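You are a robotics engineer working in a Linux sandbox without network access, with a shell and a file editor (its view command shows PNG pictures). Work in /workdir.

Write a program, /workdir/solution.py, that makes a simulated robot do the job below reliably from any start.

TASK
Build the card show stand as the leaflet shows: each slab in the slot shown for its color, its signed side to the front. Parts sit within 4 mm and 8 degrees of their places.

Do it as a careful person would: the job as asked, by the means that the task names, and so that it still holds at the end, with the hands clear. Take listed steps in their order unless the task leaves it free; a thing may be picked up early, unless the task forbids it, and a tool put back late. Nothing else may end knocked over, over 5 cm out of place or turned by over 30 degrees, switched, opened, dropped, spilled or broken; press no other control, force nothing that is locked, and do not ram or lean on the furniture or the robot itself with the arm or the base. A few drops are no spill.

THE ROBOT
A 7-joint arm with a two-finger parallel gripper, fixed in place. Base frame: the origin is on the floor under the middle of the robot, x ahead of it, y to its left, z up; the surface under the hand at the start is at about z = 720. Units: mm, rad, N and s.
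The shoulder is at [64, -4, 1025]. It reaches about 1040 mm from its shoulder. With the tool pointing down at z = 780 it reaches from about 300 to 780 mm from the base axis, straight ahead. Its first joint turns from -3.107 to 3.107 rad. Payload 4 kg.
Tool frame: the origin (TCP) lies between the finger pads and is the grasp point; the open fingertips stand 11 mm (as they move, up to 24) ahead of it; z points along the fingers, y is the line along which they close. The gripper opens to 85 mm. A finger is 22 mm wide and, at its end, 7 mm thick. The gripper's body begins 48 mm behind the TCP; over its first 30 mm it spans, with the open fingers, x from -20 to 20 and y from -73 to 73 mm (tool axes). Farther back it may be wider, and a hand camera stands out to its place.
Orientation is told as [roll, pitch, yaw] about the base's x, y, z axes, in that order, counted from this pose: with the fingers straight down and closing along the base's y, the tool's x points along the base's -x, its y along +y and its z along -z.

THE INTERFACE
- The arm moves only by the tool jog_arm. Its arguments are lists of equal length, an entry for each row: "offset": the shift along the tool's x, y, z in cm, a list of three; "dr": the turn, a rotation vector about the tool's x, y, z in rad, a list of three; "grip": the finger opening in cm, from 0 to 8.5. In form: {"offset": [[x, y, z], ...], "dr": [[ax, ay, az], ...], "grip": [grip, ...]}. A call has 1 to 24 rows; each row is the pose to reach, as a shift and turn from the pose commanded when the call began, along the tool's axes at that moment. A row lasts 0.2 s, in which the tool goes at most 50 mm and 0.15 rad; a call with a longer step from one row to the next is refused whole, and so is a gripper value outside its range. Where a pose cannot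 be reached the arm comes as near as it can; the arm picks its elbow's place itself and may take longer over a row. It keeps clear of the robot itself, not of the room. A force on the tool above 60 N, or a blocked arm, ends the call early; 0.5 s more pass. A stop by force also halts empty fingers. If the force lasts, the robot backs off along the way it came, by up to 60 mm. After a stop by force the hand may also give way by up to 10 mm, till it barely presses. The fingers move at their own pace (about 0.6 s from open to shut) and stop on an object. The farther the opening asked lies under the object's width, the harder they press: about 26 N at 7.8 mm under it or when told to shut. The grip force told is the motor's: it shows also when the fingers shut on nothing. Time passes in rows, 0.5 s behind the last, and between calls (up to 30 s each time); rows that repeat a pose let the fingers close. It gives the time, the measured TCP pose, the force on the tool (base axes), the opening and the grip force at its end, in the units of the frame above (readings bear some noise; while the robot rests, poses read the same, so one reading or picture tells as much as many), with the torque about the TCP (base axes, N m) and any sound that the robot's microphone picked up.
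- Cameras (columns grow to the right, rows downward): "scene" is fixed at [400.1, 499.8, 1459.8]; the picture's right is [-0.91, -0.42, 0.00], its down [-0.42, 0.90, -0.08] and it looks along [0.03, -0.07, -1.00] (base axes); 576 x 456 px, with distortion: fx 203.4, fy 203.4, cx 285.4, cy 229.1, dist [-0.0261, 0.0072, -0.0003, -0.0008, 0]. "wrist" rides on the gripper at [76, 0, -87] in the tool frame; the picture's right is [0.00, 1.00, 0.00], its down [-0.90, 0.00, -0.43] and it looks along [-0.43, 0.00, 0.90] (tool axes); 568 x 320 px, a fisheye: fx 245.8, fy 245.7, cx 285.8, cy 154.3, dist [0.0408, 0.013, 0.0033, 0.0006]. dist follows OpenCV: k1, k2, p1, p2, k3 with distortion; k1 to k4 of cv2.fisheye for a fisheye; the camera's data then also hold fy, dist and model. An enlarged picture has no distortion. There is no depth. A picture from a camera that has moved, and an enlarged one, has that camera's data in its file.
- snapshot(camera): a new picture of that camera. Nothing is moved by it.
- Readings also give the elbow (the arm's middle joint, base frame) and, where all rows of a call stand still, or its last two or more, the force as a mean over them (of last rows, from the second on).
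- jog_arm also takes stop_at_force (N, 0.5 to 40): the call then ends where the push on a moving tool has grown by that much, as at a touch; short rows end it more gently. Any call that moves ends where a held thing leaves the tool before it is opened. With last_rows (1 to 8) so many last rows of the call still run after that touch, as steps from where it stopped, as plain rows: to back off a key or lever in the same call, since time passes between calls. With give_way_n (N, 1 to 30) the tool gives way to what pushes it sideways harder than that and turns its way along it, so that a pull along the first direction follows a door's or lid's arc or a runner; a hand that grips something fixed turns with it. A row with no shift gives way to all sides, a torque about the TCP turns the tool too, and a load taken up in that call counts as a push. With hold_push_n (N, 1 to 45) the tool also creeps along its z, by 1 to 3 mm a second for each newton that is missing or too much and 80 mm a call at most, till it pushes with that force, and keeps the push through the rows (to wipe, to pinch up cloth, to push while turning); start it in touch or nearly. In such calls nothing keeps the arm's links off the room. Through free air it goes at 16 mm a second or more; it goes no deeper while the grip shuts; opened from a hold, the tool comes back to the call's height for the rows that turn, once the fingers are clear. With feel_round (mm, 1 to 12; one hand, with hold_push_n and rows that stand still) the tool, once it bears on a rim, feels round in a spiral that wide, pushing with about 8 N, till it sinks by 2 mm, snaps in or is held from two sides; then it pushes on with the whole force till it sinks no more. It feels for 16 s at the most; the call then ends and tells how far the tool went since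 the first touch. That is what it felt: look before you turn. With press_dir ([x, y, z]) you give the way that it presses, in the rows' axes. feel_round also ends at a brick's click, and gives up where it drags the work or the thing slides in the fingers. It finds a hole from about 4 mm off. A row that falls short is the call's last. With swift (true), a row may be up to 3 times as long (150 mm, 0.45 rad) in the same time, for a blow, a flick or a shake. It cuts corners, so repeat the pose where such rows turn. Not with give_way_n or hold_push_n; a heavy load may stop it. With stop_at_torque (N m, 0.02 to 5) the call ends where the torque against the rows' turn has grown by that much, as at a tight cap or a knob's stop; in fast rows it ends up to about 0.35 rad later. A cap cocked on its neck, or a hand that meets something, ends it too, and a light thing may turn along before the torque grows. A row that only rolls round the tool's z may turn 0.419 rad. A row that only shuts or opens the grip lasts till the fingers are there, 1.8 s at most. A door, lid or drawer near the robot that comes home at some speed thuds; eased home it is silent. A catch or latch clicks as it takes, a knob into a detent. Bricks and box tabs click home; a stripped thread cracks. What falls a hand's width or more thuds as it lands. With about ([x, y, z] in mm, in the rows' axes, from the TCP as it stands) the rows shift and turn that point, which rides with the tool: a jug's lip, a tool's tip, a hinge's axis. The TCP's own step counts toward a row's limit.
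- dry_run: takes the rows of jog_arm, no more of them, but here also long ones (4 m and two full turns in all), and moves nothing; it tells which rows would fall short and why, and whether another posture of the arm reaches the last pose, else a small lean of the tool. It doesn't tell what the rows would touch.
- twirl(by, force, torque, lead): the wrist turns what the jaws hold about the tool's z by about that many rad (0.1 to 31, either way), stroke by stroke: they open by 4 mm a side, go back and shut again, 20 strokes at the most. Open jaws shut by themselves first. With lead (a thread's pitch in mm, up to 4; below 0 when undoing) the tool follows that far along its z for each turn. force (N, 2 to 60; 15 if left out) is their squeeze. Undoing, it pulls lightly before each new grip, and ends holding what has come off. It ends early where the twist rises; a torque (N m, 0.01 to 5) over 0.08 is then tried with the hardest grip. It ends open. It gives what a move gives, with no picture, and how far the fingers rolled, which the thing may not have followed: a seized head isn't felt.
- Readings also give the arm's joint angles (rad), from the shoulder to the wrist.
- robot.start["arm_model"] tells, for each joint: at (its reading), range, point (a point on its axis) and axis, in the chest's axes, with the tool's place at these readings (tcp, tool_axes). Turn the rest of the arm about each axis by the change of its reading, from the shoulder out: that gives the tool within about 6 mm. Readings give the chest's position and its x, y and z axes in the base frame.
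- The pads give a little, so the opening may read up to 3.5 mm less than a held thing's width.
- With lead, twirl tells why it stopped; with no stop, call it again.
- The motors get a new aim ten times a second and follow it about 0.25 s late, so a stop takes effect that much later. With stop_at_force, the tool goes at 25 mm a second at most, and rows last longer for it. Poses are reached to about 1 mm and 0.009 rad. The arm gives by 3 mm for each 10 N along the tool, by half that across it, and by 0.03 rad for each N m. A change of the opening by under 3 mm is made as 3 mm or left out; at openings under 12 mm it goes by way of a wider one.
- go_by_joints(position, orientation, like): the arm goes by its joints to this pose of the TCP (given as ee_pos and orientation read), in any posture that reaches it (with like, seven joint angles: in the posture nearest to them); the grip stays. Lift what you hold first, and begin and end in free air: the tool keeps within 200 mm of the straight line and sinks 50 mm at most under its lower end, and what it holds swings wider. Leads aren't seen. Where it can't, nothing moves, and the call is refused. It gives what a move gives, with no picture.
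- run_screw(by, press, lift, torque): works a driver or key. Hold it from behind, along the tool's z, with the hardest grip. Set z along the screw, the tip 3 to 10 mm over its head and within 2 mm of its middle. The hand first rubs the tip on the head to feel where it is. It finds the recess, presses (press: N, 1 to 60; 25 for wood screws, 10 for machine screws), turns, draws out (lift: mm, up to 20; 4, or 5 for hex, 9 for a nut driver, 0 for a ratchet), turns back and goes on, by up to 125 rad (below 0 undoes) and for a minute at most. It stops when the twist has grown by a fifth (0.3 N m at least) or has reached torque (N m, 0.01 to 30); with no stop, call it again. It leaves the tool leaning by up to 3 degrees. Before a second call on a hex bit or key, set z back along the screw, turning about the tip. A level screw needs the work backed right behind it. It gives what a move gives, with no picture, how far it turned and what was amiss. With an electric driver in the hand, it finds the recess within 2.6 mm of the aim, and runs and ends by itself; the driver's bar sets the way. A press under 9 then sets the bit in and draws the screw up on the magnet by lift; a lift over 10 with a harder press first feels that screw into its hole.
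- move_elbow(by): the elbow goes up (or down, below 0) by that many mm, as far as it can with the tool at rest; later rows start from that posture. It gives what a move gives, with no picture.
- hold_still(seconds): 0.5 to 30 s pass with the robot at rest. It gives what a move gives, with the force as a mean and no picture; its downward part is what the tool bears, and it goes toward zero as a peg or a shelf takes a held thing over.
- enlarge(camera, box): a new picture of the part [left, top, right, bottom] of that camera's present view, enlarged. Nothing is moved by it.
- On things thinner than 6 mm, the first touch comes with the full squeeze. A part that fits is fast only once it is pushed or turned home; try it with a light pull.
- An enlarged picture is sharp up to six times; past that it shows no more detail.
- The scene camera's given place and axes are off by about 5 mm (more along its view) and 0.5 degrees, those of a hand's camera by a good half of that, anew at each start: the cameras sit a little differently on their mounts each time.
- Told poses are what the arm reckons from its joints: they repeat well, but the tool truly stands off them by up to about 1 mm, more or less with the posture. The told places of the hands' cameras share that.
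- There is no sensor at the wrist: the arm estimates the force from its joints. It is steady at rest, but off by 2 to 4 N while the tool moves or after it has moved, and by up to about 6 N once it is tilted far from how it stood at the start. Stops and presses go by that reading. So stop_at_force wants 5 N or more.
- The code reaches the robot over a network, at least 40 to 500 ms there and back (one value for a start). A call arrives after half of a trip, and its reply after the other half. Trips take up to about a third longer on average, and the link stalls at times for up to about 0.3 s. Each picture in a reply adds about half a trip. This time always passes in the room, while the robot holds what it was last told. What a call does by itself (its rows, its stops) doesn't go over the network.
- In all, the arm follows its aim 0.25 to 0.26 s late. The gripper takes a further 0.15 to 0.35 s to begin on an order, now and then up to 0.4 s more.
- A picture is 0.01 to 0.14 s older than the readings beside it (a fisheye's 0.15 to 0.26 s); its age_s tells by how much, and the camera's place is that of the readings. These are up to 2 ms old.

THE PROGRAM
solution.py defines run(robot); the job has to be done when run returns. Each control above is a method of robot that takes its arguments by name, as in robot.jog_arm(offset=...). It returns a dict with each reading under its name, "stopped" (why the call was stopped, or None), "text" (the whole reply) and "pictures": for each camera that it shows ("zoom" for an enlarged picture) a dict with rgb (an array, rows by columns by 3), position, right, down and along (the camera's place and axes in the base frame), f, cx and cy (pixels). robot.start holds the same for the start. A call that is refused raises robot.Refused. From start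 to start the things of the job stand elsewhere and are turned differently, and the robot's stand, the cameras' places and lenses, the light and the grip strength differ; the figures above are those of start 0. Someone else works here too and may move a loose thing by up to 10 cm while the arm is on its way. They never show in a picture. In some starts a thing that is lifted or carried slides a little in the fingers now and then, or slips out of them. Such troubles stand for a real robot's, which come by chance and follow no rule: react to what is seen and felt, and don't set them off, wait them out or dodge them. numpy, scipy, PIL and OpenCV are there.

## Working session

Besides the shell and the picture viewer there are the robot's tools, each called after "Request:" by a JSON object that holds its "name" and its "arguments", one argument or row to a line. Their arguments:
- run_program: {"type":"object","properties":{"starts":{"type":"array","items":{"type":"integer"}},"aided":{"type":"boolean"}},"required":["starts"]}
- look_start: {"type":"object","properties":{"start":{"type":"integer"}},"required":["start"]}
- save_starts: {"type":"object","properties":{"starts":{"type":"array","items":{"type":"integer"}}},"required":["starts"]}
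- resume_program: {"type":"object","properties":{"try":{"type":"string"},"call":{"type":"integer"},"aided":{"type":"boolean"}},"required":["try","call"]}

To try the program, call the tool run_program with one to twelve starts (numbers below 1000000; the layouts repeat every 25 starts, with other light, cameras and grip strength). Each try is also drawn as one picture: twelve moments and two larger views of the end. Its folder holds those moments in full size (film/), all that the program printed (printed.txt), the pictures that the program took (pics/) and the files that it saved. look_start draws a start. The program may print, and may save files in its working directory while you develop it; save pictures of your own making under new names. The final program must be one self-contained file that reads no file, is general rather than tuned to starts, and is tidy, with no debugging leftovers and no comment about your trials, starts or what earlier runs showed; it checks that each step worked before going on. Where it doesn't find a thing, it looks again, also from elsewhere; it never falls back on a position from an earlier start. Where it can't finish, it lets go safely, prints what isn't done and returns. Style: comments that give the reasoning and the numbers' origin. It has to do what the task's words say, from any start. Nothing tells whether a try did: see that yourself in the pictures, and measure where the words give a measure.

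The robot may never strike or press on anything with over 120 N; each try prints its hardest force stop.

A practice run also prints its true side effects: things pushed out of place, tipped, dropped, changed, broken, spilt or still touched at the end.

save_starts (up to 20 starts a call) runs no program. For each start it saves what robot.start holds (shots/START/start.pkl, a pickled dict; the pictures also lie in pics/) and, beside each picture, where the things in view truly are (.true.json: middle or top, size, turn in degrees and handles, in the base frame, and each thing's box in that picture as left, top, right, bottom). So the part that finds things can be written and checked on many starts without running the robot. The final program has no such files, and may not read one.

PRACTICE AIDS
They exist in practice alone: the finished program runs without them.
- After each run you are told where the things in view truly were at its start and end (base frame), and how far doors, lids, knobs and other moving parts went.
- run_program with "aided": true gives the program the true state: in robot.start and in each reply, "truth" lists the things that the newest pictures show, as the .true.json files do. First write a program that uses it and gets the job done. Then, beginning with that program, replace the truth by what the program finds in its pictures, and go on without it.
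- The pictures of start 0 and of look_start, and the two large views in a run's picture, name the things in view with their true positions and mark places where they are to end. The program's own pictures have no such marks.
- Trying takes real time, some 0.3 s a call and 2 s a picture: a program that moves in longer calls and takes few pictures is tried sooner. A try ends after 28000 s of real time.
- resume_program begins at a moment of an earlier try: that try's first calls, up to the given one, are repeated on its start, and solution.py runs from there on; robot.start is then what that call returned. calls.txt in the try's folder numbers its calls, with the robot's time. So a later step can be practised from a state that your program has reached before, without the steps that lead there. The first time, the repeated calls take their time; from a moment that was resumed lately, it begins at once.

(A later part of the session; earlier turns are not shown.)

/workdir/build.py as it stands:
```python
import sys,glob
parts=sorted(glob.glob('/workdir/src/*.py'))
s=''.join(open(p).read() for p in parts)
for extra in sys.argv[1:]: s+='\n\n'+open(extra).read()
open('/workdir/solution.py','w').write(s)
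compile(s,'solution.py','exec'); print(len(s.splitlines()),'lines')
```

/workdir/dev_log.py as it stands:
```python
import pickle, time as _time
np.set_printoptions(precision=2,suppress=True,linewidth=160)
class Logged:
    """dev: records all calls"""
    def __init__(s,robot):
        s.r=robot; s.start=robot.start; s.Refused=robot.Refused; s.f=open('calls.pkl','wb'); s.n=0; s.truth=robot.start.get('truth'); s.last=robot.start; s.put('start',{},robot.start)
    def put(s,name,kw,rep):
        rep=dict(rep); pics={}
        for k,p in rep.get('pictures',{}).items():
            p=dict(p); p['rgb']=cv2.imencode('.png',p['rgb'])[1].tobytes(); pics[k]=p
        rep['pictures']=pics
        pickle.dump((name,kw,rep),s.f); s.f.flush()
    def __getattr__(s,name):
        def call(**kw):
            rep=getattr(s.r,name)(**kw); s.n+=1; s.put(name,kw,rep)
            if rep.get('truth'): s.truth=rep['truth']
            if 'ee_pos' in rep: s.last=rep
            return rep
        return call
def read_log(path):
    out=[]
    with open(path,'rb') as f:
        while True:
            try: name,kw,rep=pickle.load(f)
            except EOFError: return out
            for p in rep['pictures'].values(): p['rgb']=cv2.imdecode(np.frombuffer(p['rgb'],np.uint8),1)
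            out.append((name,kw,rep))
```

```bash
    def note_built(self, part):
        """Counts a part as built if it sits in its joint, the right way round."""
        if part.pose is not None and part.side_known and all(p.built for p in part.needs):
            for turn in part.seat.turns:
                off = part.offset(part.pose @ turn)
                if norm(off[:3, 3]) < 3 and norm(turn_of(off)) < 0.14:
                    part.pose, part.built = part.pose @ turn, True

    def survey(self, around):
        """Finds the stand and all parts; where one is missing, looks again from elsewhere.

        around: where a missing part is most likely to be.
        """
        views, stand_found = [], False
        self.arm.opening = FULL_OPEN
        for bearings, side in ((np.arange(0, 76, 15), 1), (np.arange(-22, 100, 15), -1)):
            views += self.sweep(bearings, side)
            if not stand_found:
                stand_found = self.find_stand(views)
                if not stand_found:
                    continue
                if not self.calibrated:
                    self.calibrate()
                for view in views:
                    view.pose = view.tool @ self.arm.mount
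                self.check_parts(views)
            self.find_standing(views)
            for part in self.parts:
                if part.pose is None and (around is not None or side < 0):
                    self.find_fallen(part, views, self.base.pose[:3, 3] if around is None else around)
            if all(part.pose is not None for part in self.parts):
                break
        if not stand_found:
            raise Trouble("the base is not to be seen")
        self.read_labels()
        for part in self.parts:
            self.note_built(part)

    # --- looking closely -----------------------------------------------------
    def see_loose(self, part):
        """Measures a part that is about to be picked up. Returns whether it had shifted."""
        shape, before = part.shape, part.pose
        view, others, prior = self.arm.look(part.solid().dots()), self.room(part), resting(2.5, 0.05, 0.3)
        pose, mark = fit([view], shape, before, prior, others, reach=3.0)
        if mark < 0.8:
            near = [climb(view, shape, before, resting(12, 0.2, 0), others)[0]]
            pose, mark = best_fit((pose, mark), *(fit([view], shape, guess, prior, others)
                                                  for guess in near + leanings(shape, before)))
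        if mark < 0.6:
            self.forget(part)
            raise Trouble(f"the {part.name} is not where it was")
        part.pose = pose
        return stride(before, pose, 5.0, 0.07) > 1

    def see_stand(self, view):
        """Measures the stand anew: the arm's reckoning changes a little with its posture."""
        members, stand = self.stand()
        others, pose = self.hiding(view, *members), self.base.pose
        if len(visible(view, stand, pose, others)[0]) < 20:
            return
        pose, mark = fit([view], stand, pose, resting(1.5, 0.008, 0.4), others)
        if mark < 0.7:
            near = climb(view, stand, self.base.pose, resting(15, 0.1, 0), others)[0]
            pose, mark = best_fit((pose, mark), fit([view], stand, near, resting(2, 0.02), others))
        if mark < 0.55:
            raise Trouble("the stand is not where it was")
        self.move_stand(pose)

    def see_held(self, view):
        """Measures how the part sits in the fingers. Returns whether it has slid.

        Seen end-on, its pitch is hard to tell. But its weight can only draw it downward
        between the pads, so that way is searched first.
        """
        shape, others, pose = self.held.shape, self.room(), view.tool @ inv(self.grasp)
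        pivot = self.grasp @ frame(fingertip(self.arm.width) - Z * 8)
        down = unit(-view.tool[2, :3] * (X + Z))
        tries = []
        for slide in np.arange(0, 28, 1.5):
            prior = [*np.hypot([0.12, 0.3, 0.12], down * (1.5 if slide else 0.3)), 0.001, 0.001, 0.002]
            found, mark = fit([view], shape, shifted(pose, view.tool[:3, :3] @ down * slide),
                              prior, others, pivot, 1.2)
            tries.append((found, mark - 0.04 * (slide > 0) - 0.002 * slide))
            if slide == 0 and mark > 0.88:
                break
        found, mark = best_fit(*tries)
        if mark < 0.7:
            # It may have swivelled, or be held by so little that it leans between the pads.
            loose = [2, 0.3, 2, 0.01, 0.03, 0.002]
            near = [climb(view, shape, start, spread, others, pivot)[0] for start, spread in (
                (pose, [20, 0, 20, 0, 0.3, 0]), (found, [3, 0, 5, 0.06, 0.08, 0]), (pose, [2, 0, 2, 0, 0.8, 0]))]
            free, better = best_fit(*(fit([view], shape, guess, loose, others, pivot) for guess in near))
            if better > mark + 0.1:
                found, mark = free, better - 0.1
        if mark < 0.55:
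            raise Trouble(f"the {self.held.name} is not in the hand as it was")
        self.grasp = inv(found) @ view.tool
        return stride(pose, found, 2.0, 0.02) > 1

    def see_joint(self, seat, *more_points):
        """One picture of the held part and its seat, so that the camera's errors cancel.

        Returns whether either had shifted.
        """
        before, carrier = seat.pose(), seat.carrier
        around = put(before, self.held.shape.tip + Z * seat.depth) + 55 * np.array([X, Y, -X, -Y])
        view = self.arm.look(np.vstack([put(self.arm.pose, self.load().dots()), around, *more_points]))
        slid = self.see_held(view)
        if carrier.built:
            self.see_stand(view)
        if carrier is not self.base and seat.depth:
            prior = resting(0.4, 0.003, 0.3) if carrier.built else resting(1.5, 0.01, 0.3)
            carrier.pose = fit([view], carrier.shape, carrier.pose, prior, self.hiding(view, carrier),
                               reach=1.5 if carrier.built else 2.5)[0]
        return slid or stride(before, seat.pose(), 3.0, 0.02) > 1

    def see_built(self, part, view):
        """Measures a part in the stand. Returns its pose, and the mark that the view gives it."""
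        shape, target, others = part.shape, part.seat.pose(), self.room(part)
        pivot, lean = frame(shape.tip), 0.02 if shape.kind == "post" else 0.1
        pose, mark = best_fit(*(fit([view], shape, guess, [0.7, 0.5, 0.5, 0.015, 0.005, 0.01], others, pivot, 2.0)
                                for guess in leanings(shape, target)))
        if mark < 0.75:
            near = climb(view, shape, shifted(target, Z * 8), [2, 2, 12, 1.5 * lean, 0.06, 0.02],
                         others, pivot)[0]
            high, better = fit([view], shape, near, [0.7, 0.7, 4, lean, 0.02, 0.01], others, pivot)
            if better > mark + 0.1:
                return high, better
        return pose, mark


# ----------------------------------------------------------------------------
# The job
# ----------------------------------------------------------------------------
# Where a blocked part is tried next, along and across its joint, in mm.
PECKS = ((0, 0), (0, 0), (0.9, 0), (-0.9, 0), (0, 0.9), (0, -0.9), (1.8, 0), (-1.8, 0))
ATTEMPTS = 8              # grips on one part; turning a fallen one round takes up to three
TROUBLES = 25


class Builder(Bench):
    def __init__(self, robot):
        super().__init__(robot)
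        self.failed = []          # tool poses at which a grip did not work out
        self.setbacks = 0         # with the present grip

    def seat_lists(self, part, to_stand=True):
        """Where a part can go, best first: in the stand, or where it can be taken anew."""
        shape = part.shape
        loose = sum((p.solid() for p in self.known(part) if not p.built and p.seat.carrier), Solid())

        def free(seats):
            return [seat for seat in seats if shape.solid.at(seat.pose()).gap(loose) > LEAST_GAP]

        def plain(*turns):
            tops = [top for top in (self.foam, self.base) if top.pose is not None]
            return plain_seats(shape, [frame(turn=t * np.pi / 2) for t in turns], tops, self.room(part))

        if to_stand:
            yield free([part.seat])
        if shape.kind == "slab" and self.rack.pose is not None:
            yield free([Seat(self.rack, frame((x, y, -RACK_DEEP)), spins(2), RACK_DEEP) for x, y in RACK_SLOTS])
        yield plain(*{"slab": [X, -X], "post": [X], "rail": [0 * X]}[shape.kind])
        if shape.kind == "rail":
            yield plain(Y, -Y)        # stood on its end, it can be laid down on any side

    def pick(self, part):
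        arm = self.arm
        part.attempts += 1
        for _ in range(3):
            grip = plan_grip(part, self.seat_lists(part), self.room(part), self.failed)
            arm.opening, tip = grip.opening, fingertip(grip.opening)
            self.failed.append(part.pose @ grip.grasp)
            self.travel(straight(part.pose @ grip.grasp, tip, grip.approach)(1))
            if not self.see_loose(part):
                break
        outside = arm.aim
        try:
            self.close_on(part, grip)
        except Trouble:
            arm.grip(grip.opening)
            arm.feel(line(arm.aim, outside), 25)
            raise
        # The pads centre the part and square it; the rest of its pose stays as it was seen.
        slip = inv(grip.grasp) @ inv(part.pose) @ arm.pose
        self.grasp = grip.grasp @ frame(slip[:3, 3] * (X + Z), turn_of(slip) * Y)
        self.held, self.setbacks, part.built = part, 0, False
        self.failed.pop()
        for shift in grip.shifts:
            if not arm.feel(line(arm.aim, shifted(arm.aim, shift)), 18):
                raise Trouble(f"the {part.name} does not come out")

    def close_on(self, part, grip):
        """Feels its way round the part, with one more look just short of it, and grips it."""
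        arm, tip = self.arm, fingertip(grip.opening)
        for start, end in ((1, 0.2), (0.2, 0)):
            way = straight(part.pose @ grip.grasp, tip, grip.approach)
            arm.go(line(arm.aim, way(start)))
            arm.settle(tip, put(way(start), tip))
            # A touch in the last 2 mm is with what the part lies on.
            if not arm.feel(stretch(way, start, end), 12) and norm(put(arm.pose, tip) - put(way(0), tip)) > 2:
                raise Trouble(f"the fingers met something on the way to the {part.name}")
            if end and self.see_loose(part):
                raise Trouble(f"the {part.name} has shifted")
        arm.settle(tip, put(way(0), tip))
        arm.grip(0)
        if not -3.5 < arm.width - width_of(part.shape, grip.grasp) < 1.5:
            raise Trouble(f"the fingers missed the {part.name}")

    def best_placing(self):
        part = self.held
        for seats in self.seat_lists(part, self.setbacks < 2):
            placing = cheapest(placings(part, seats, self.grasp, self.room()))[1]
            if placing:
                return placing
        self.setbacks += 3
        raise Trouble(f"the {part.name} can't be put in as it is held")

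    def carry(self):
        """Brings the held part over its seat, with a look from above before coming down."""
        arm = self.arm
        for _ in range(5):
            placing = self.best_placing()
            arm.go(*self.ways_to(placing.pose(-40) @ self.grasp)[:2])
            if self.see_joint(placing.seat, placing.seat.carrier.solid().dots()):
                continue
            hover, tip = placing.pose(-HOVER) @ self.grasp, self.tip()
            rise = put(arm.aim, tip)[2] - put(hover, tip)[2]
            way = column(hover, tip, rise)
            arm.go(line(arm.aim, way(1)), stretch(way, 1, 25 / rise))
            # Should the part have slid since, it touches early.
            if arm.feel(stretch(way, 25 / rise, 0), 10):
                return placing
            arm.go(column(arm.aim, tip, 25))
        raise Trouble(f"the {self.held.name} keeps shifting")

    def insert(self, placing):
        """Feels the part into its seat; where it bears on the rim, looks and tries again.

        Returns False if the part or the seat has shifted so that the way needs planning anew.
        """
        arm, tip = self.arm, self.held.shape.tip
        for peck in PECKS:
            if self.see_joint(placing.seat):
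                return False
            aside = placing.seat.pose()[:3, :2] @ peck
            over, inside = shifted(placing.pose(-2.5), aside), placing.pose(placing.depth)
            arm.go(line(arm.aim, over @ self.grasp))
            arm.settle(self.tip(), put(over, tip))
            # On a plain top it goes on until it touches.
            way = put(inside, tip) + aside - put(over, tip) - Z * 6 * (not placing.depth)
            start = arm.aim
            arm.feel(line(start, shifted(start, way)), 7, step=2.0)
            self.check_grip()
            if put(arm.pose, self.tip())[2] < put(inside, tip)[2] + max(0.45 * placing.depth, 2):
                return True
            arm.go(line(arm.aim, shifted(start, Z * (HOVER - 2.5))))
        raise Trouble(f"the {self.held.name} does not go in")

    def check_grip(self):
        if self.arm.width < width_of(self.held.shape, self.grasp) - 3.5:
            raise Trouble(f"the {self.held.name} slipped out of the fingers")

    def release(self, placing):
        arm, part = self.arm, self.held
        drift = (arm.pose - placing.pose(placing.depth) @ self.grasp)[:3, 3] * (X + Y)
        parting = shifted(placing.parting(self.grasp), drift)
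        arm.grip(placing.opening)
        self.held, part.pose = None, placing.seat.pose()
        if placing.seat is not part.seat:
            part.pose = part.pose @ placing.spin
        if placing.guided:
            arm.follow(samples(line(arm.aim, parting), 4.0, 0.03)[1:])
        arm.go(column(arm.aim, self.tip(), LOOK_RISE))

    def deliver(self):
        """Puts the held part in the stand, or else down where it can be taken in a better way."""
        part = self.held
        for _ in range(4):
            placing = self.carry()
            if self.insert(placing):
                break
        else:
            raise Trouble(f"the {part.name} keeps shifting")
        self.release(placing)
        if placing.seat is part.seat:
            view = self.arm.look(part.solid().dots())
            self.see_stand(view)
            part.pose, mark = self.see_built(part, view)
            self.note_built(part)
            if mark < 0.55 or not part.built:
                self.forget(part)
                raise Trouble(f"the {part.name} is not in its place")

    def set_down(self):
        """Lowers what the fingers hold, however it sits there, on a free top, and lets go."""
        arm, room = self.arm, self.room()
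        spots = [put(top.pose, (x, y, 0)) for top in (self.foam, self.base) if top.pose is not None
                 for x in (-60, 0, 60) for y in (-40, 0, 40)]
        tools = [tool_at(spot + Z * 90, yaw) for spot in spots for yaw in np.arange(8) * np.pi / 4]
        moving = hand(FULL_OPEN) + self.load()
        # The most room round the hand and the part's foot, at the least strain.
        tool = min(tools, key=lambda t: strain(t) - min(
            room.distance(t[:3, 3] - Z * np.array([[0], [30]])).min(),
            moving.at(shifted(t, Z * 70)).gap(room, 60)) / 30)
        self.travel(shifted(tool, Z * 110))
        arm.feel(column(arm.aim, fingertip(0), tool[2, 3] - 64 - arm.aim[2, 3]), 7, step=4.0)
        arm.grip(arm.width + 20)

    def straighten(self, part):
        """Stands a leaning slab upright: the parted fingers take its top and guide it over the slot."""
        arm, room, opened = self.arm, self.room(part), hand(STRADDLE)
        tip, target = fingertip(STRADDLE), part.seat.pose()
        top = Z * (SLAB_HIGH - 7)
        lean = put(part.pose, top) - put(target, top)

        def work_out(first, last):
            return squeeze(room, (line(first, last), opened), (column(first, tip, 110), opened),
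                           (column(last, tip, 110), opened)), (first, last)

        options = []
        for yaw, tilt, roll in itertools.product((0, np.pi), np.arange(-3, 4) / 5, (0, 0.09, -0.09, 0.17, 0.25)):
            tool = target @ frame(top, X * roll) @ tool_at((0, 0, 0), yaw, tilt) @ frame(-tip)
            # It rests on the finger toward which it leans, 2.75 mm off their middle.
            first, last = shifted(tool, lean), shifted(tool, -1.8 * unit(lean))
            options.append((abs(tilt) + 2 * abs(roll) + strain(first, last),
                            functools.partial(work_out, first, last)))
        poses = cheapest(options)[1]
        if poses is None:
            self.forget(part)
            raise Trouble(f"the {part.name} leans and can't be reached")
        arm.opening, way = STRADDLE, column(poses[0], tip, 20)
        self.travel(way(1))
        arm.settle(tip, put(way(1), tip))
        if arm.feel(stretch(way, 1, 0), 8):
            arm.follow(samples(line(arm.aim, poses[1]), 2.0, 0.03)[1:], rest=4)
        arm.go(column(arm.aim, tip, LOOK_RISE))

    def inspect(self):
        """Looks the finished stand over. Returns the slabs that lean by over 1.7 degrees.

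        That much puts a slab's top 4 mm and its middle 2 mm off its place.
        """
        slabs = [part for part in self.parts if part.shape.kind == "slab"]
        caps = np.vstack([put(part.seat.pose(), part.shape.core + np.outer([-40, 0, 40], X)) for part in slabs])
        seen = {part: [] for part in slabs}
        for view in self.views_round(caps + Z * 16, 2, self.room()):
            self.see_stand(view)
            for part in slabs:
                pose, mark = self.see_built(part, view)
                seen[part].append((part.offset(pose), mark))
        for part in slabs:
            off, mark = best_fit(*seen[part])
            part.pose, part.built = part.seat.pose() @ off, False
            self.note_built(part)
            if mark < 0.55 or not part.built:
                self.forget(part)
                raise Trouble(f"the {part.name} is not in its place")
        return [part for part in slabs if norm(turn_of(part.offset())[:2]) > 0.03]

    def recover(self):
        """Gets clear after a step that did not work out. Returns where things may have fallen.

        Returns None where the part is still well held and another try is due.
        """
        arm, part = self.arm, self.held
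        around = put(arm.pose, self.tip())
        arm.grip(arm.opening)
        if part and arm.width < 2:
            self.held = None
            self.forget(part)
        arm.feel(column(arm.aim, self.tip(), 40), 25, step=10.0)
        if self.held:
            self.setbacks += 1
            if self.setbacks < 4 and arm.width > width_of(part.shape, self.grasp) - 3.5:
                return None
            self.set_down()
            around, self.held = put(arm.pose, self.tip()), None
            self.forget(part)
        arm.go(column(arm.aim, self.tip(), max(1000 - arm.aim[2, 3], 0)))
        return around

    def next_part(self):
        """The leaflet's next part; a later one only where that can't be had."""
        for part in self.parts:
            if (not part.built and part.pose is not None and part.side_known
                    and part.attempts < ATTEMPTS and all(p.built for p in part.needs)):
                return part
        return None

    def work(self):
        """Builds on until all is done or a step does not work out."""
        while self.held or self.next_part():
            if not self.held:
                self.pick(self.next_part())
            self.deliver()
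        if all(part.built for part in self.parts):
            for _ in range(4):
                leaning = self.inspect()
                if not leaning:
                    return []
                for part in leaning:
                    self.straighten(part)
            return leaning
        return [part for part in self.parts if not part.built]

    def build(self):
        """Returns the parts that are not in their places."""
        troubled = False
        for _ in range(TROUBLES):
            try:
                around = self.recover() if troubled else None
                if not self.held:
                    self.survey(around)
                return self.work()
            except Trouble as trouble:
                print(f"Trying again: {trouble}.")
                troubled = True
        return [part for part in self.parts if not part.built] or self.parts

    def leave(self):
        """Lets go of anything still held and lifts the hand clear."""
        if self.held:
            self.set_down()
            self.held = None
        self.arm.go(column(self.arm.aim, self.tip(), max(1080 - self.arm.aim[2, 3], 0)))


def run(robot):
    builder = Builder(robot)
    missing = builder.build()
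    try:
        builder.leave()
    except Trouble as trouble:
        print(f"The hand may not be clear: {trouble}.")
    if missing:
        print("Not done:", ", ".join(part.name for part in missing))
    else:
        print("The stand is built.")
''')
sub(C,'def borne_out(views, shape, pose, others):','def borne_out(views, shape, pose, others, faint_too=True):')
sub(C,'.agreement(own, True)','.agreement(own, faint_too)')
E
python3 - <<'E'
s=open('/workdir/dev_trace.py').read()
s=s.replace("reach=2.5,start=None):\n    r=_fit(views,shape,pose,prior,others,pivot,reach,start)\n    if len(views)==1: _fits.append((views[0],shape,r[0],others,r[1],pose))","reach=2.5):\n    r=_fit(views,shape,pose,prior,others,pivot,reach)\n    if len(views)==1: _fits.append((views[0],shape,r[0],others,r[1],pose))")
s=s.replace("for v,sh,p,o,m,p0 in _fits: seen.setdefault(id(v),(v,{}))[1][sh.kind+sh.colour]=(sh,p,o)","for v,sh,p,o,m,p0 in sorted(_fits,key=lambda f:f[4]): seen.setdefault(id(v),(v,{}))[1][sh.kind+sh.colour]=(sh,p,o)")
s=s.replace("pose=getattr(a[0],'pose',None) if a else None","pose=getattr(a[0],'pose',None) if a else None,t=_time.process_time(),held=self.held")
s=s.replace("[round(x[4],2) for x in _fits[pre['n']:]][-6:]","_marks()").replace("[round(float(x[4]),2) for x in _fits[pre['n']:]] if pics else ''","_marks() if pics else '','cpu %.0f'%(_time.process_time()-pre['t'])")
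i=s.index("_wrap(Builder,'calibrate'"); j=s.index("_follow=Arm.follow")
s=s[:i]+'''def _marks():
    d={}
    for f in _fits: d[f[1].kind[0]+f[1].colour[:2]]=max(d.get(f[1].kind[0]+f[1].colour[:2],0),round(float(f[4]),2))
    return ' '.join('%s:%.2f'%kv for kv in d.items())
def _pp(q): return '%s:%s'%(q.name[:2]+q.shape.kind[0],None if q.pose is None else '%.0f,%.0f,%.0f/%.0f/%.0f%s'%(*put(q.pose,q.shape.middle),np.degrees(heading(q.pose[:3,0])),np.degrees(np.arccos(min(1,q.pose[2,2]))),'' if q.side_known else '?'))
def _state(s,tag):
    pickle.dump(dict(n=_robot.n,mount=s.arm.mount,gain=s.arm.gain,grasp=s.grasp,held=s.held and s.held.name,poses={p.name:(p.pose,p.built) for p in [s.base,s.rack,s.foam]+s.parts}),open('state_%03d_%s.pkl'%(_robot.n,tag),'wb'))
def _prewrap(name):
    f=getattr(Builder,name)
    def g(self,*a,**k): _state(self,name); return f(self,*a,**k)
    setattr(Builder,name,g)
for _n in ('pick','carry','find_fallen','see_joint','survey','inspect','see_loose'): _prewrap(_n)
_wrap(Builder,'calibrate',lambda s,r,p:'%s base %s %.1f'%(np.round(s.arm.mount[:3,3],1),s.base.pose[:3,3],np.degrees(heading(s.base.pose[:3,0]))),True)
_wrap(Builder,'survey',lambda s,r,p,*a:' '.join(_pp(q) for q in [s.rack,s.foam]+s.parts if not q.built))
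_wrap(Builder,'check_parts',lambda s,r,p,*a:'lost: '+', '.join(q.name for q in [s.rack,s.foam]+s.parts if q.pose is None))
_wrap(Builder,'find_standing',lambda s,r,p,*a:'lost: '+', '.join(q.name for q in [s.rack,s.foam]+s.parts if q.pose is None))
_wrap(Builder,'find_fallen',lambda s,r,p,part,*a:_pp(part))
_wrap(Builder,'read_labels',None,True)
_wrap(Builder,'see_loose',lambda s,r,p,part,*a:part.name+' '+_rel(p['pose'],part.pose),True)
_wrap(Builder,'see_joint',lambda s,r,p,*a:'held %s stand %s'%(_rel(np.eye(4),p['grasp']@inv(s.grasp)),_rel(p['base'],s.base.pose)),True)
_wrap(Builder,'see_built',lambda s,r,p,part,*a:'%s %s'%(part.name,_rel(part.seat.pose(),r[0])),True)
_wrap(Builder,'pick',lambda s,r,p,part,*a:'%s w %.1f at %s tool z %s q %s'%(part.name,s.arm.width,np.round(put(s.grasp,fingertip(s.arm.width))),s.grasp[:3,2],np.array(posture(s.arm.pose))))
_wrap(Builder,'carry',lambda s,r,p,*a:'to %s roll %.2f/%.2f depth %.1f down %.2f q %s j %s'%('stand' if r.seat is s.held.seat else r.seat.carrier.name+'!',r.roll,r.last_roll,r.depth,-s.arm.pose[2,2],np.array(posture(s.arm.pose)),np.array(s.arm.joints)[[2,5,6]]))
_wrap(Builder,'insert',lambda s,r,p,pl,*a:'%s off %s F %s %s'%(r,np.round(put(inv(pl.pose(pl.depth))@s.arm.pose@inv(s.grasp),pl.shape.tip)-pl.shape.tip,1),s.arm.force,(s.arm.stopped or '')[:20]))
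_wrap(Builder,'straighten',lambda s,r,p,part,*a:part.name)
_wrap(Builder,'set_down',lambda s,r,p,*a:'at %s'%s.arm.pose[:3,3])
_wrap(Builder,'inspect',lambda s,r,p,*a:' '.join('%s:%.0f'%(q.name[:3],1000*turn_of(q.offset())[0]) for q in s.parts[6:]))
for _n in ('release','deliver','recover'): _wrap(Builder,_n)
_hunt=hunt
def hunt(views,shape,*a):
    p,m=_hunt(views,shape,*a); _say('  hunt',shape.kind,shape.colour,None if p is None else (put(p,shape.middle),p[:3,2]),'%.2f'%m)
    if p is not None:
        ims=[bgr(v) for v in views[:12]]
        for im,v in zip(ims,views): draw_solid(im,v.pixels,shape.solid.at(p))
        cv2.imwrite('ov_%03d_hunt.jpg'%_robot.n,np.hstack([cv2.resize(im,(400,400),interpolation=cv2.INTER_AREA) for im in ims]))
    return p,m
_plan_grip=plan_grip
def plan_grip(part,*a):
    t=_time.process_time(); g=_plan_grip(part,*a)
    if _time.process_time()-t>4 or not upright(part.pose): _say('  plan',part.name,'open %.0f'%g.opening,g.approach,g.shifts,'down %.2f'%-(part.pose@g.grasp)[2,2],'cpu %.0f'%(_time.process_time()-t))
    return g
'''+s[j:]
s=s.replace("    except Trouble as e: print('ENDED',e)","    except Exception: _say(traceback.format_exc(),loud=True)")
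open('/workdir/dev_trace.py','w').write(s)
E
sh mk.sh
```

```text
2334 lines
```

```bash
cd /workdir && ls && wc -l src/*.py && cat mk.sh && cat src/a_geom.py
```

```text
Z0.pkl
build.py
cal0.npy
cal0.py
cal1.py
cam.py
dev_drop.py
dev_extra.py
dev_log.py
dev_overlay.py
dev_trace.py
drops.pkl
drops.py
ed.py
held.pkl
hunt_dev.py
lib.py
meas.py
mk.sh
montage.py
mot.py
o1.txt
o2.txt
pics
runs
shots
solution.py
src
src_v1
src_v2
start0
t1.py
t10.py
t11.py
t12.py
t13.py
t14.py
t15.py
t16.py
t17.py
t18.py
t19.py
t2.py
t20.py
t21.py
t22.py
t23.py
t24.py
t25.py
t26.py
t3.py
t4.py
t5.py
t6.py
t7.py
t8.py
t9.py
truthsum.py
x1.py
   218 src/a_geom.py
   208 src/b_parts.py
   563 src/c_vision.py
   220 src/d_motion.py
   302 src/e_plan.py
   679 src/f_build.py
  2190 total
python3 build.py dev_overlay.py dev_log.py dev_trace.py "$@"
"""Builds the card show stand from its kit, in the order of the leaflet.

Every part is a small box model. The models are laid over the cameras' pictures
to find the parts, to see how they sit in the fingers and to check them once they
are in place; the same boxes tell whether a grasp or a path is clear.
Units are mm, rad and N. A pose is a 4 x 4 matrix.
"""
import collections
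import functools
import itertools

import cv2
import numpy as np
from scipy.ndimage import gaussian_filter1d, map_coordinates
from scipy.spatial.transform import Rotation

# ----------------------------------------------------------------------------
# Poses
# ----------------------------------------------------------------------------
X, Y, Z = np.eye(3)
inv = np.linalg.inv
norm = np.linalg.norm


def frame(at=(0, 0, 0), turn=(0, 0, 0)):
    """The pose with this origin and this rotation vector."""
    pose = np.eye(4)
    pose[:3, :3] = Rotation.from_rotvec(np.array(turn, float)).as_matrix()
    pose[:3, 3] = at
    return pose


def put(pose, points):
    """Points given in a pose's axes, in its parent's axes."""
    return np.asarray(points, float) @ pose[:3, :3].T + pose[:3, 3]


def shifted(pose, by):
    return frame(by) @ pose


def turned(pose, turn, about):
    """The pose after a turn about a point, both given in the parent's axes."""
    return frame(about, turn) @ frame(-np.asarray(about, float)) @ pose


def turn_of(pose):
    return Rotation.from_matrix(pose[:3, :3]).as_rotvec()


def heading(vector):
    return np.arctan2(vector[1], vector[0])


def wrap(angle):
    return (angle + np.pi) % (2 * np.pi) - np.pi


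def unit(vectors):
    return vectors / (norm(vectors, axis=-1, keepdims=True) + 1e-12)


def between(a, b, share):
    """The pose that share of the way from a to b."""
    step = inv(a) @ b
    return a @ frame(step[:3, 3] * share, turn_of(step) * share)


# ----------------------------------------------------------------------------
# Solids made of boxes
# ----------------------------------------------------------------------------
class Solid:
    """A set of boxes, each a pose and three half sizes."""

    def __init__(self, boxes=()):
        self.poses = np.array([b[0] for b in boxes], float).reshape(-1, 4, 4)
        self.halves = np.array([b[1] for b in boxes], float).reshape(-1, 3)
        self._dots = None

    def at(self, pose):
        moved = Solid(list(zip(pose @ self.poses, self.halves)))
        if self._dots is not None:
            moved._dots = put(pose, self._dots)
        return moved

    def __add__(self, other):
        both = Solid(list(zip(self.poses, self.halves)) + list(zip(other.poses, other.halves)))
        both._dots = np.vstack([self.dots(), other.dots()])
        return both

    def dots(self):
        """Points along all edges: boxes first touch with a corner or an edge."""
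        if self._dots is None:
            found = [np.zeros((0, 3))]
            for pose, half in zip(self.poses, self.halves):
                gap = 3.0 if half.min() < 16 else 8.0
                for axis in range(3):
                    count = int(np.ceil(2 * half[axis] / gap)) + 1
                    for signs in itertools.product((-1, 1), repeat=2):
                        line = np.tile(np.insert(signs, axis, 0) * half, (count, 1))
                        line[:, axis] = np.linspace(-half[axis], half[axis], count)
                        found.append(put(pose, line))
            self._dots = np.vstack(found)
        return self._dots

    def local(self, points):
        """The points in every box's own axes: boxes x points x 3."""
        return (points[None] - self.poses[:, None, :3, 3]) @ self.poses[:, :3, :3]

    def distance(self, points):
        """From each point to the nearest box; below 0 inside."""
        if not len(self.halves) or not len(points):
            return np.full(len(points), np.inf)
        out = np.abs(self.local(points)) - self.halves[:, None]
        return (norm(np.maximum(out, 0), axis=2) + np.minimum(out.max(2), 0)).min(0)

    def near(self, low, high):
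        """Those of the boxes that reach into this upright block of space."""
        span = np.einsum("bij,bj->bi", np.abs(self.poses[:, :3, :3]), self.halves)
        middle = self.poses[:, :3, 3]
        keep = np.all((middle + span > low) & (middle - span < high), axis=1)
        return Solid(list(zip(self.poses[keep], self.halves[keep])))

    def gap(self, other, enough=30.0):
        """The clearance between two solids, counted up to `enough`."""
        least = enough
        for a, b in ((self, other), (other, self)):
            if not len(a.halves) or not len(b.halves):
                break
            dots = a.dots()
            dots = dots[np.all((dots > b.dots().min(0) - enough) & (dots < b.dots().max(0) + enough), 1)]
            if not len(dots):
                continue
            b, dots = b.near(dots.min(0) - enough, dots.max(0) + enough), np.ascontiguousarray(dots.T)
            for pose, half in zip(b.poses, b.halves):
                out = np.abs(pose[:3, :3].T @ (dots - pose[:3, 3:])) - half[:, None]
                most = out.max(0)
                close = most < max(least, 0)
                if close.any():
                    apart = norm(np.maximum(out[:, close], 0), axis=0) + np.minimum(most[close], 0)
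                    least = min(least, apart.min())
        return least

    def depth(self, eye, points, grow=0.0):
        """How far the ray from the eye through each point gets, as a share of the way to it."""
        if not len(self.halves) or not len(points):
            return np.full(len(points), np.inf)
        start = self.local(eye[None])
        way = self.local(points) - start + 1e-9
        half = self.halves[:, None] + grow
        a, b = (-half - start) / way, (half - start) / way
        enter, leave = np.minimum(a, b).max(2), np.maximum(a, b).min(2)
        return np.where((enter < leave) & (leave > 0), enter, np.inf).min(0)

    def hides(self, eye, points, grow=0.0):
        """Which points lie behind a box, seen from the eye."""
        return self.depth(eye, points, grow) < 1


def box(x, y, z):
    """An upright box from three ranges; a single number stands for +- that much."""
    low, high = np.array([(-r, r) if np.isscalar(r) else r for r in (x, y, z)], float).T
    return frame((low + high) / 2), (high - low) / 2


# ----------------------------------------------------------------------------
# The hand
# ----------------------------------------------------------------------------
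CAMERA_AT = np.array([76.0, 0.0, -87.0])      # in the tool's axes, as specified
FULL_OPEN = 85.0


def linkage(width):
    """Fingertip z and the (y, z) of a finger's joints at this opening.

    Each finger rides on a parallelogram. Its link lengths give the specified
    outline: tips 11 mm (open) to 24 mm (shut) ahead of the TCP, y up to 73 mm.
    """
    inward = (FULL_OPEN - width) / 2
    forward = np.sqrt(57.5 ** 2 - (37 - inward) ** 2) - 44
    swing = np.arctan2(37, 44) - np.arctan2(37 - inward, 44 + forward)
    knuckle = (30.6 + 31.7 * np.cos(swing - 0.117), -83.5 + 31.7 * np.sin(swing - 0.117))
    outer = (68.2 - inward, forward - 40.0)
    inner = (50.2 - inward, forward - 33.5)
    return 11.0 + forward, knuckle, outer, inner


def link(a, b, side, half_x, radius):
    """The box round a link from a to b. Its ends are round, so they count half."""
    a, b = np.array([0, side * a[0], a[1]]), np.array([0, side * b[0], b[1]])
    lean = np.arctan2(-(b - a)[1], (b - a)[2])
    return frame((a + b) / 2, X * lean), (half_x, radius, norm(b - a) / 2 + radius / 2)


_hands = {}


def hand(width):
    """The gripper, its camera and the wrist, in the tool's axes."""
    width = int(round(np.clip(width, 0, FULL_OPEN)))
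    if width not in _hands:
        tip, knuckle, outer, inner = linkage(width)
        # Measured on side views: palm, body, wrist, the camera with its bracket,
        # the wrist's own camera housing and the plug box on the far side.
        boxes = [box(15, 22, (-66, -48)), box(16, 42, (-96, -66)), box(37, 38, (-150, -96)),
                 box(46, 46, (-330, -150)), box((62, 98), 18, (-116, -80)),
                 box((30, 66), 8, (-127, -100)), box((30, 82), 52, (-190, -130)),
                 box((-55, -30), 19, (-122, -80))]
        for side in (-1, 1):
            pad = sorted((side * width / 2, side * (width / 2 + 7)))
            back = sorted((side * (width / 2 + 7), side * (width / 2 + 13.5)))
            boxes += [box(11, pad, (tip - 37.5, tip)), box(7.5, back, (tip - 42, tip - 6)),
                      link(inner, outer, side, 13.5, 6), link(outer, knuckle, side, 13.5, 6),
                      link(knuckle, (30.6, -83.5), side, 13.5, 6),
                      link(inner, (13.2, -77.5), side, 19.5, 6)]
        _hands[width] = Solid(boxes)
        _hands[width].dots()
    return _hands[width]
```

```bash
cd /workdir && cat src/b_parts.py
```

```text
# ----------------------------------------------------------------------------
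# The kit. Sizes were measured with the hand camera. In every part x runs along
# the stand, y from its front to its back and z up.
# ----------------------------------------------------------------------------
TABLE = 720.0
BASE_TOP, FOAM_TOP, RACK_TOP = TABLE + 24, TABLE + 20, TABLE + 28
POST_X, SLOT_X, ROW = 103.0, 44.0, 58.0       # holes and slots from the middle; row pitch
TALL, SHORT = 115.0, 50.0                     # posts, from shoulder to shoulder
FOOT, TENON, CHAMFER = 15.0, 18.0, 1.2        # their lower and upper tenons
RAIL_HIGH, SLOT_DEEP, SLAB_HIGH, CAP = 22.0, 15.0, 136.0, 28.0
SLOT, RACK_SLOT, RACK_DEEP = (81.5, 7.5), (84.0, 8.0), 22.0
RACK_SLOTS = list(itertools.product((-52, 52), (-65, 0, 65)))

# Hues in degrees, with the table's wood balanced to TABLE_RGB, and how far they stray.
TABLE_RGB = np.array([200.0, 172.0, 120.0])
HUES = {"red": (354, 13), "orange": (24, 11), "yellow": (50, 11), "green": (135, 35),
        "blue": (220, 20), "purple": (272, 25), "walnut": (13, 13), "oak": (37, 14)}


class Shape:
    """A kind of part: the room that it takes and the edges that a camera can see."""

    def __init__(self, kind, colour, stands=0.0, depth=0.0, tip=0.0):
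        """stands: its z in the kit. depth: of its joint. tip: the z that enters first."""
        self.kind, self.colour = kind, colour
        self.stands, self.depth, self.tip = stands, depth, Z * tip
        self.boxes, self.opaque, self.holes, self.samples = [], [], [], []

    def edge(self, a, b, first, second, gap, radius=0.0, rim=False, faint=0):
        """Samples along an edge; first and second are the normals of its faces.

        faint is 1 for an edge that does not always show, 2 for one of clear plastic.
        """
        count = max(4, int(norm(b - a) / gap))
        margin = min(0.2, 2.5 / norm(b - a))
        number = len(self.samples)
        for share in np.linspace(margin, 1 - margin, count):
            self.samples.append([*(a + (b - a) * share), *unit(b - a), *first, *second,
                                 radius, rim, faint, number])

    def block(self, x, y, z, gap, radius=0.0, skip=(), faint=0):
        """Adds a box. Edges of the faces in skip, as (axis, sign), adjoin another box."""
        pose, half = box(x, y, z)
        self.boxes.append((pose, half))
        if not faint:
            self.opaque.append((pose, half - 0.3 * radius - 0.15))
        axes = np.eye(3)
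        for along in range(3):
            i, j = [k for k in range(3) if k != along]
            for si, sj in itertools.product((-1, 1), repeat=2):
                if (i, si) not in skip and (j, sj) not in skip:
                    middle = pose[:3, 3] + si * half[i] * axes[i] + sj * half[j] * axes[j]
                    reach = half[along] * axes[along]
                    self.edge(middle - reach, middle + reach, si * axes[i], sj * axes[j],
                              gap, radius, faint=faint)
        return self

    def hole(self, x, y, z, size, face=Z, faint=0):
        """Adds a hole, whose rim shows as a step into the dark."""
        middle = np.array([x, y, z], float)
        self.holes.append((frame(middle), (size[0] / 2, size[1] / 2, RACK_DEEP)))
        for out, along, far, long in ((X, Y, *size), (Y, X, *size[::-1])):
            for sign in (-1, 1):
                side = middle + sign * out * far / 2
                self.edge(side - along * long / 2, side + along * long / 2, face, -sign * out,
                          5.0, rim=True, faint=faint)
        return self

    def done(self):
        table = np.array(self.samples, float)
        self.point, self.tangent, self.first, self.second = np.split(table[:, :12], 4, axis=1)
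        self.radius, self.rim, self.faint = table[:, 12], table[:, 13] > 0, table[:, 14] > 0
        self.clear, self.edge_number = table[:, 14] > 1, table[:, 15].astype(int)
        self.solid, self.body = Solid(self.boxes), Solid(self.opaque)
        dots = self.solid.dots()
        self.low, self.high = dots.min(0), dots.max(0)
        self.middle = (self.low + self.high) / 2
        # The first box is the coloured bulk of the part.
        self.core, self.half = self.boxes[0][0][:3, 3], self.boxes[0][1]
        return self


def base_shape():
    """Origin: the middle of its top."""
    shape = Shape("base", "walnut", BASE_TOP).block(125, 85, (-24, 0), 9, skip=[(2, -1)])
    for side in (-1, 1):
        shape.hole(side * SLOT_X, -ROW, 0, SLOT)
        for y in (0, ROW):
            shape.hole(side * POST_X, y, 0, (12.7, 12.7))
    return shape.done()


def rack_shape():
    """The white block in which the slabs come. Origin: the middle of its top."""
    shape = Shape("tray", "pale", RACK_TOP).block(105, 95, (-28, 0), 9, skip=[(2, -1)])
    for x, y in RACK_SLOTS:
        shape.hole(x, y, 0, RACK_SLOT, faint=1)
    return shape.done()


def foam_shape():
    """The grey block that bears the posts and rails. Origin: the middle of its top."""
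    return Shape("tray", "pale", FOAM_TOP).block(128, 95, (-20, 0), 9, skip=[(2, -1)]).done()


def post_shape(length):
    """Origin: the middle of its lower shoulder. A tenon's outline ends at its chamfer."""
    shape = Shape("post", "oak", FOAM_TOP, FOOT, -FOOT).block(10, 10, (0, length), 3, radius=1.0)
    shape.block(4, 4, (length, length + TENON - CHAMFER), 2.5, skip=[(2, -1)])
    return shape.block(6, 6, (CHAMFER - FOOT, 0), 2.5, skip=[(2, 1)]).done()


def rail_shape():
    """Origin: the middle of its underside. The end holes go right through."""
    shape = Shape("rail", "walnut", FOAM_TOP, TENON).block(119, 15, (0, RAIL_HIGH), 6)
    for side in (-1, 1):
        shape.hole(side * SLOT_X, 0, RAIL_HIGH, SLOT)
        shape.hole(side * POST_X, 0, RAIL_HIGH, (8.8, 8.8))
        shape.hole(side * POST_X, 0, 0, (8.8, 8.8), face=-Z)
    return shape.done()


def slab_shape(colour):
    """Origin: the middle of its foot. A coloured cap, the card, its clear case; signed side -y."""
    shape = Shape("slab", colour, RACK_TOP - RACK_DEEP, SLOT_DEEP)
    shape.block(40, 3.2, (SLAB_HIGH - CAP, SLAB_HIGH), 3, radius=0.8)
    shape.block(31.75, 0.2, (16.5, 105.5), 6, skip=[(2, 1)], faint=1)
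    return shape.block(40, 3, (0, SLAB_HIGH - CAP), 8, skip=[(2, 1)], faint=2).done()


def assembly(members):
    """One shape out of the base and what is built on it, each with its pose in the whole."""
    shape = Shape("base", "walnut", BASE_TOP)
    for member, pose in members:
        shape.boxes += [(pose @ p, half) for p, half in member.boxes]
        shape.opaque += [(pose @ p, half) for p, half in member.opaque]
        table = np.array(member.samples, float)
        table[:, :12] = (table[:, :12].reshape(-1, 4, 3) @ pose[:3, :3].T).reshape(-1, 12)
        table[:, :3] += pose[:3, 3]
        table[:, 15] += len(shape.samples)
        shape.samples += table.tolist()
    return shape.done()


def upright(pose):
    return pose[2, 2] > 0.98


def spins(count):
    """So many even turns about a part's own z."""
    return [frame(turn=Z * 2 * np.pi * k / count) for k in range(count)]


def symmetries(shape):
    """The turns that leave a part looking the same."""
    return spins({"post": 4, "rail": 2}.get(shape.kind, 1))


class Seat:
    """A place for a part: its pose in the axes of what carries it, and the turns that also do.

    depth is that of its joint, or 0 on a plain top.
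    """

    def __init__(self, carrier, place, turns, depth=0.0, cost=0.0):
        self.carrier, self.place, self.turns, self.depth, self.cost = carrier, place, turns, depth, cost

    def pose(self):
        return self.carrier.pose @ self.place


class Part:
    """One thing of the kit, and where it belongs on its carrier."""

    def __init__(self, name, shape, carrier=None, place=(0, 0, 0), needs=()):
        self.name, self.shape, self.needs = name, shape, [carrier, *needs]
        self.seat = Seat(carrier, frame(place), symmetries(shape), shape.depth)
        self.pose = None          # where it was last seen
        self.built = shape.kind == "base"
        self.side_known = True
        self.attempts = 0

    def solid(self):
        return self.shape.solid.at(self.pose)

    def offset(self, pose=None):
        """The part's pose in the axes of its place in the stand."""
        return inv(self.seat.pose()) @ (self.pose if pose is None else pose)


def kit():
    """The base, and the other parts in the order of the leaflet's steps."""
    base, rail = Part("base", base_shape()), rail_shape()
    parts, rows = [], []
    for size, row, length, y in (("tall", "top", TALL, ROW), ("short", "middle", SHORT, 0)):
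        post = post_shape(length)
        parts += [Part(f"{side} {size} post", post, base, (x, y, 0))
                  for side, x in (("left", -POST_X), ("right", POST_X))]
        parts.append(Part(f"{row} rail", rail, base, (0, y, length), parts[-2:]))
        rows.append((parts[-1], 0, RAIL_HIGH))
    # The leaflet's colour key, from the back row to the front row, left to right.
    key = (("orange", "purple"), ("green", "blue"), ("red", "yellow"))
    for colours, (carrier, y, top) in zip(key, rows + [(base, -ROW, 0)]):
        parts += [Part(f"{colour} slab", slab_shape(colour), carrier, (x, y, top - SLOT_DEEP))
                  for colour, x in zip(colours, (-SLOT_X, SLOT_X))]
    return base, parts
```

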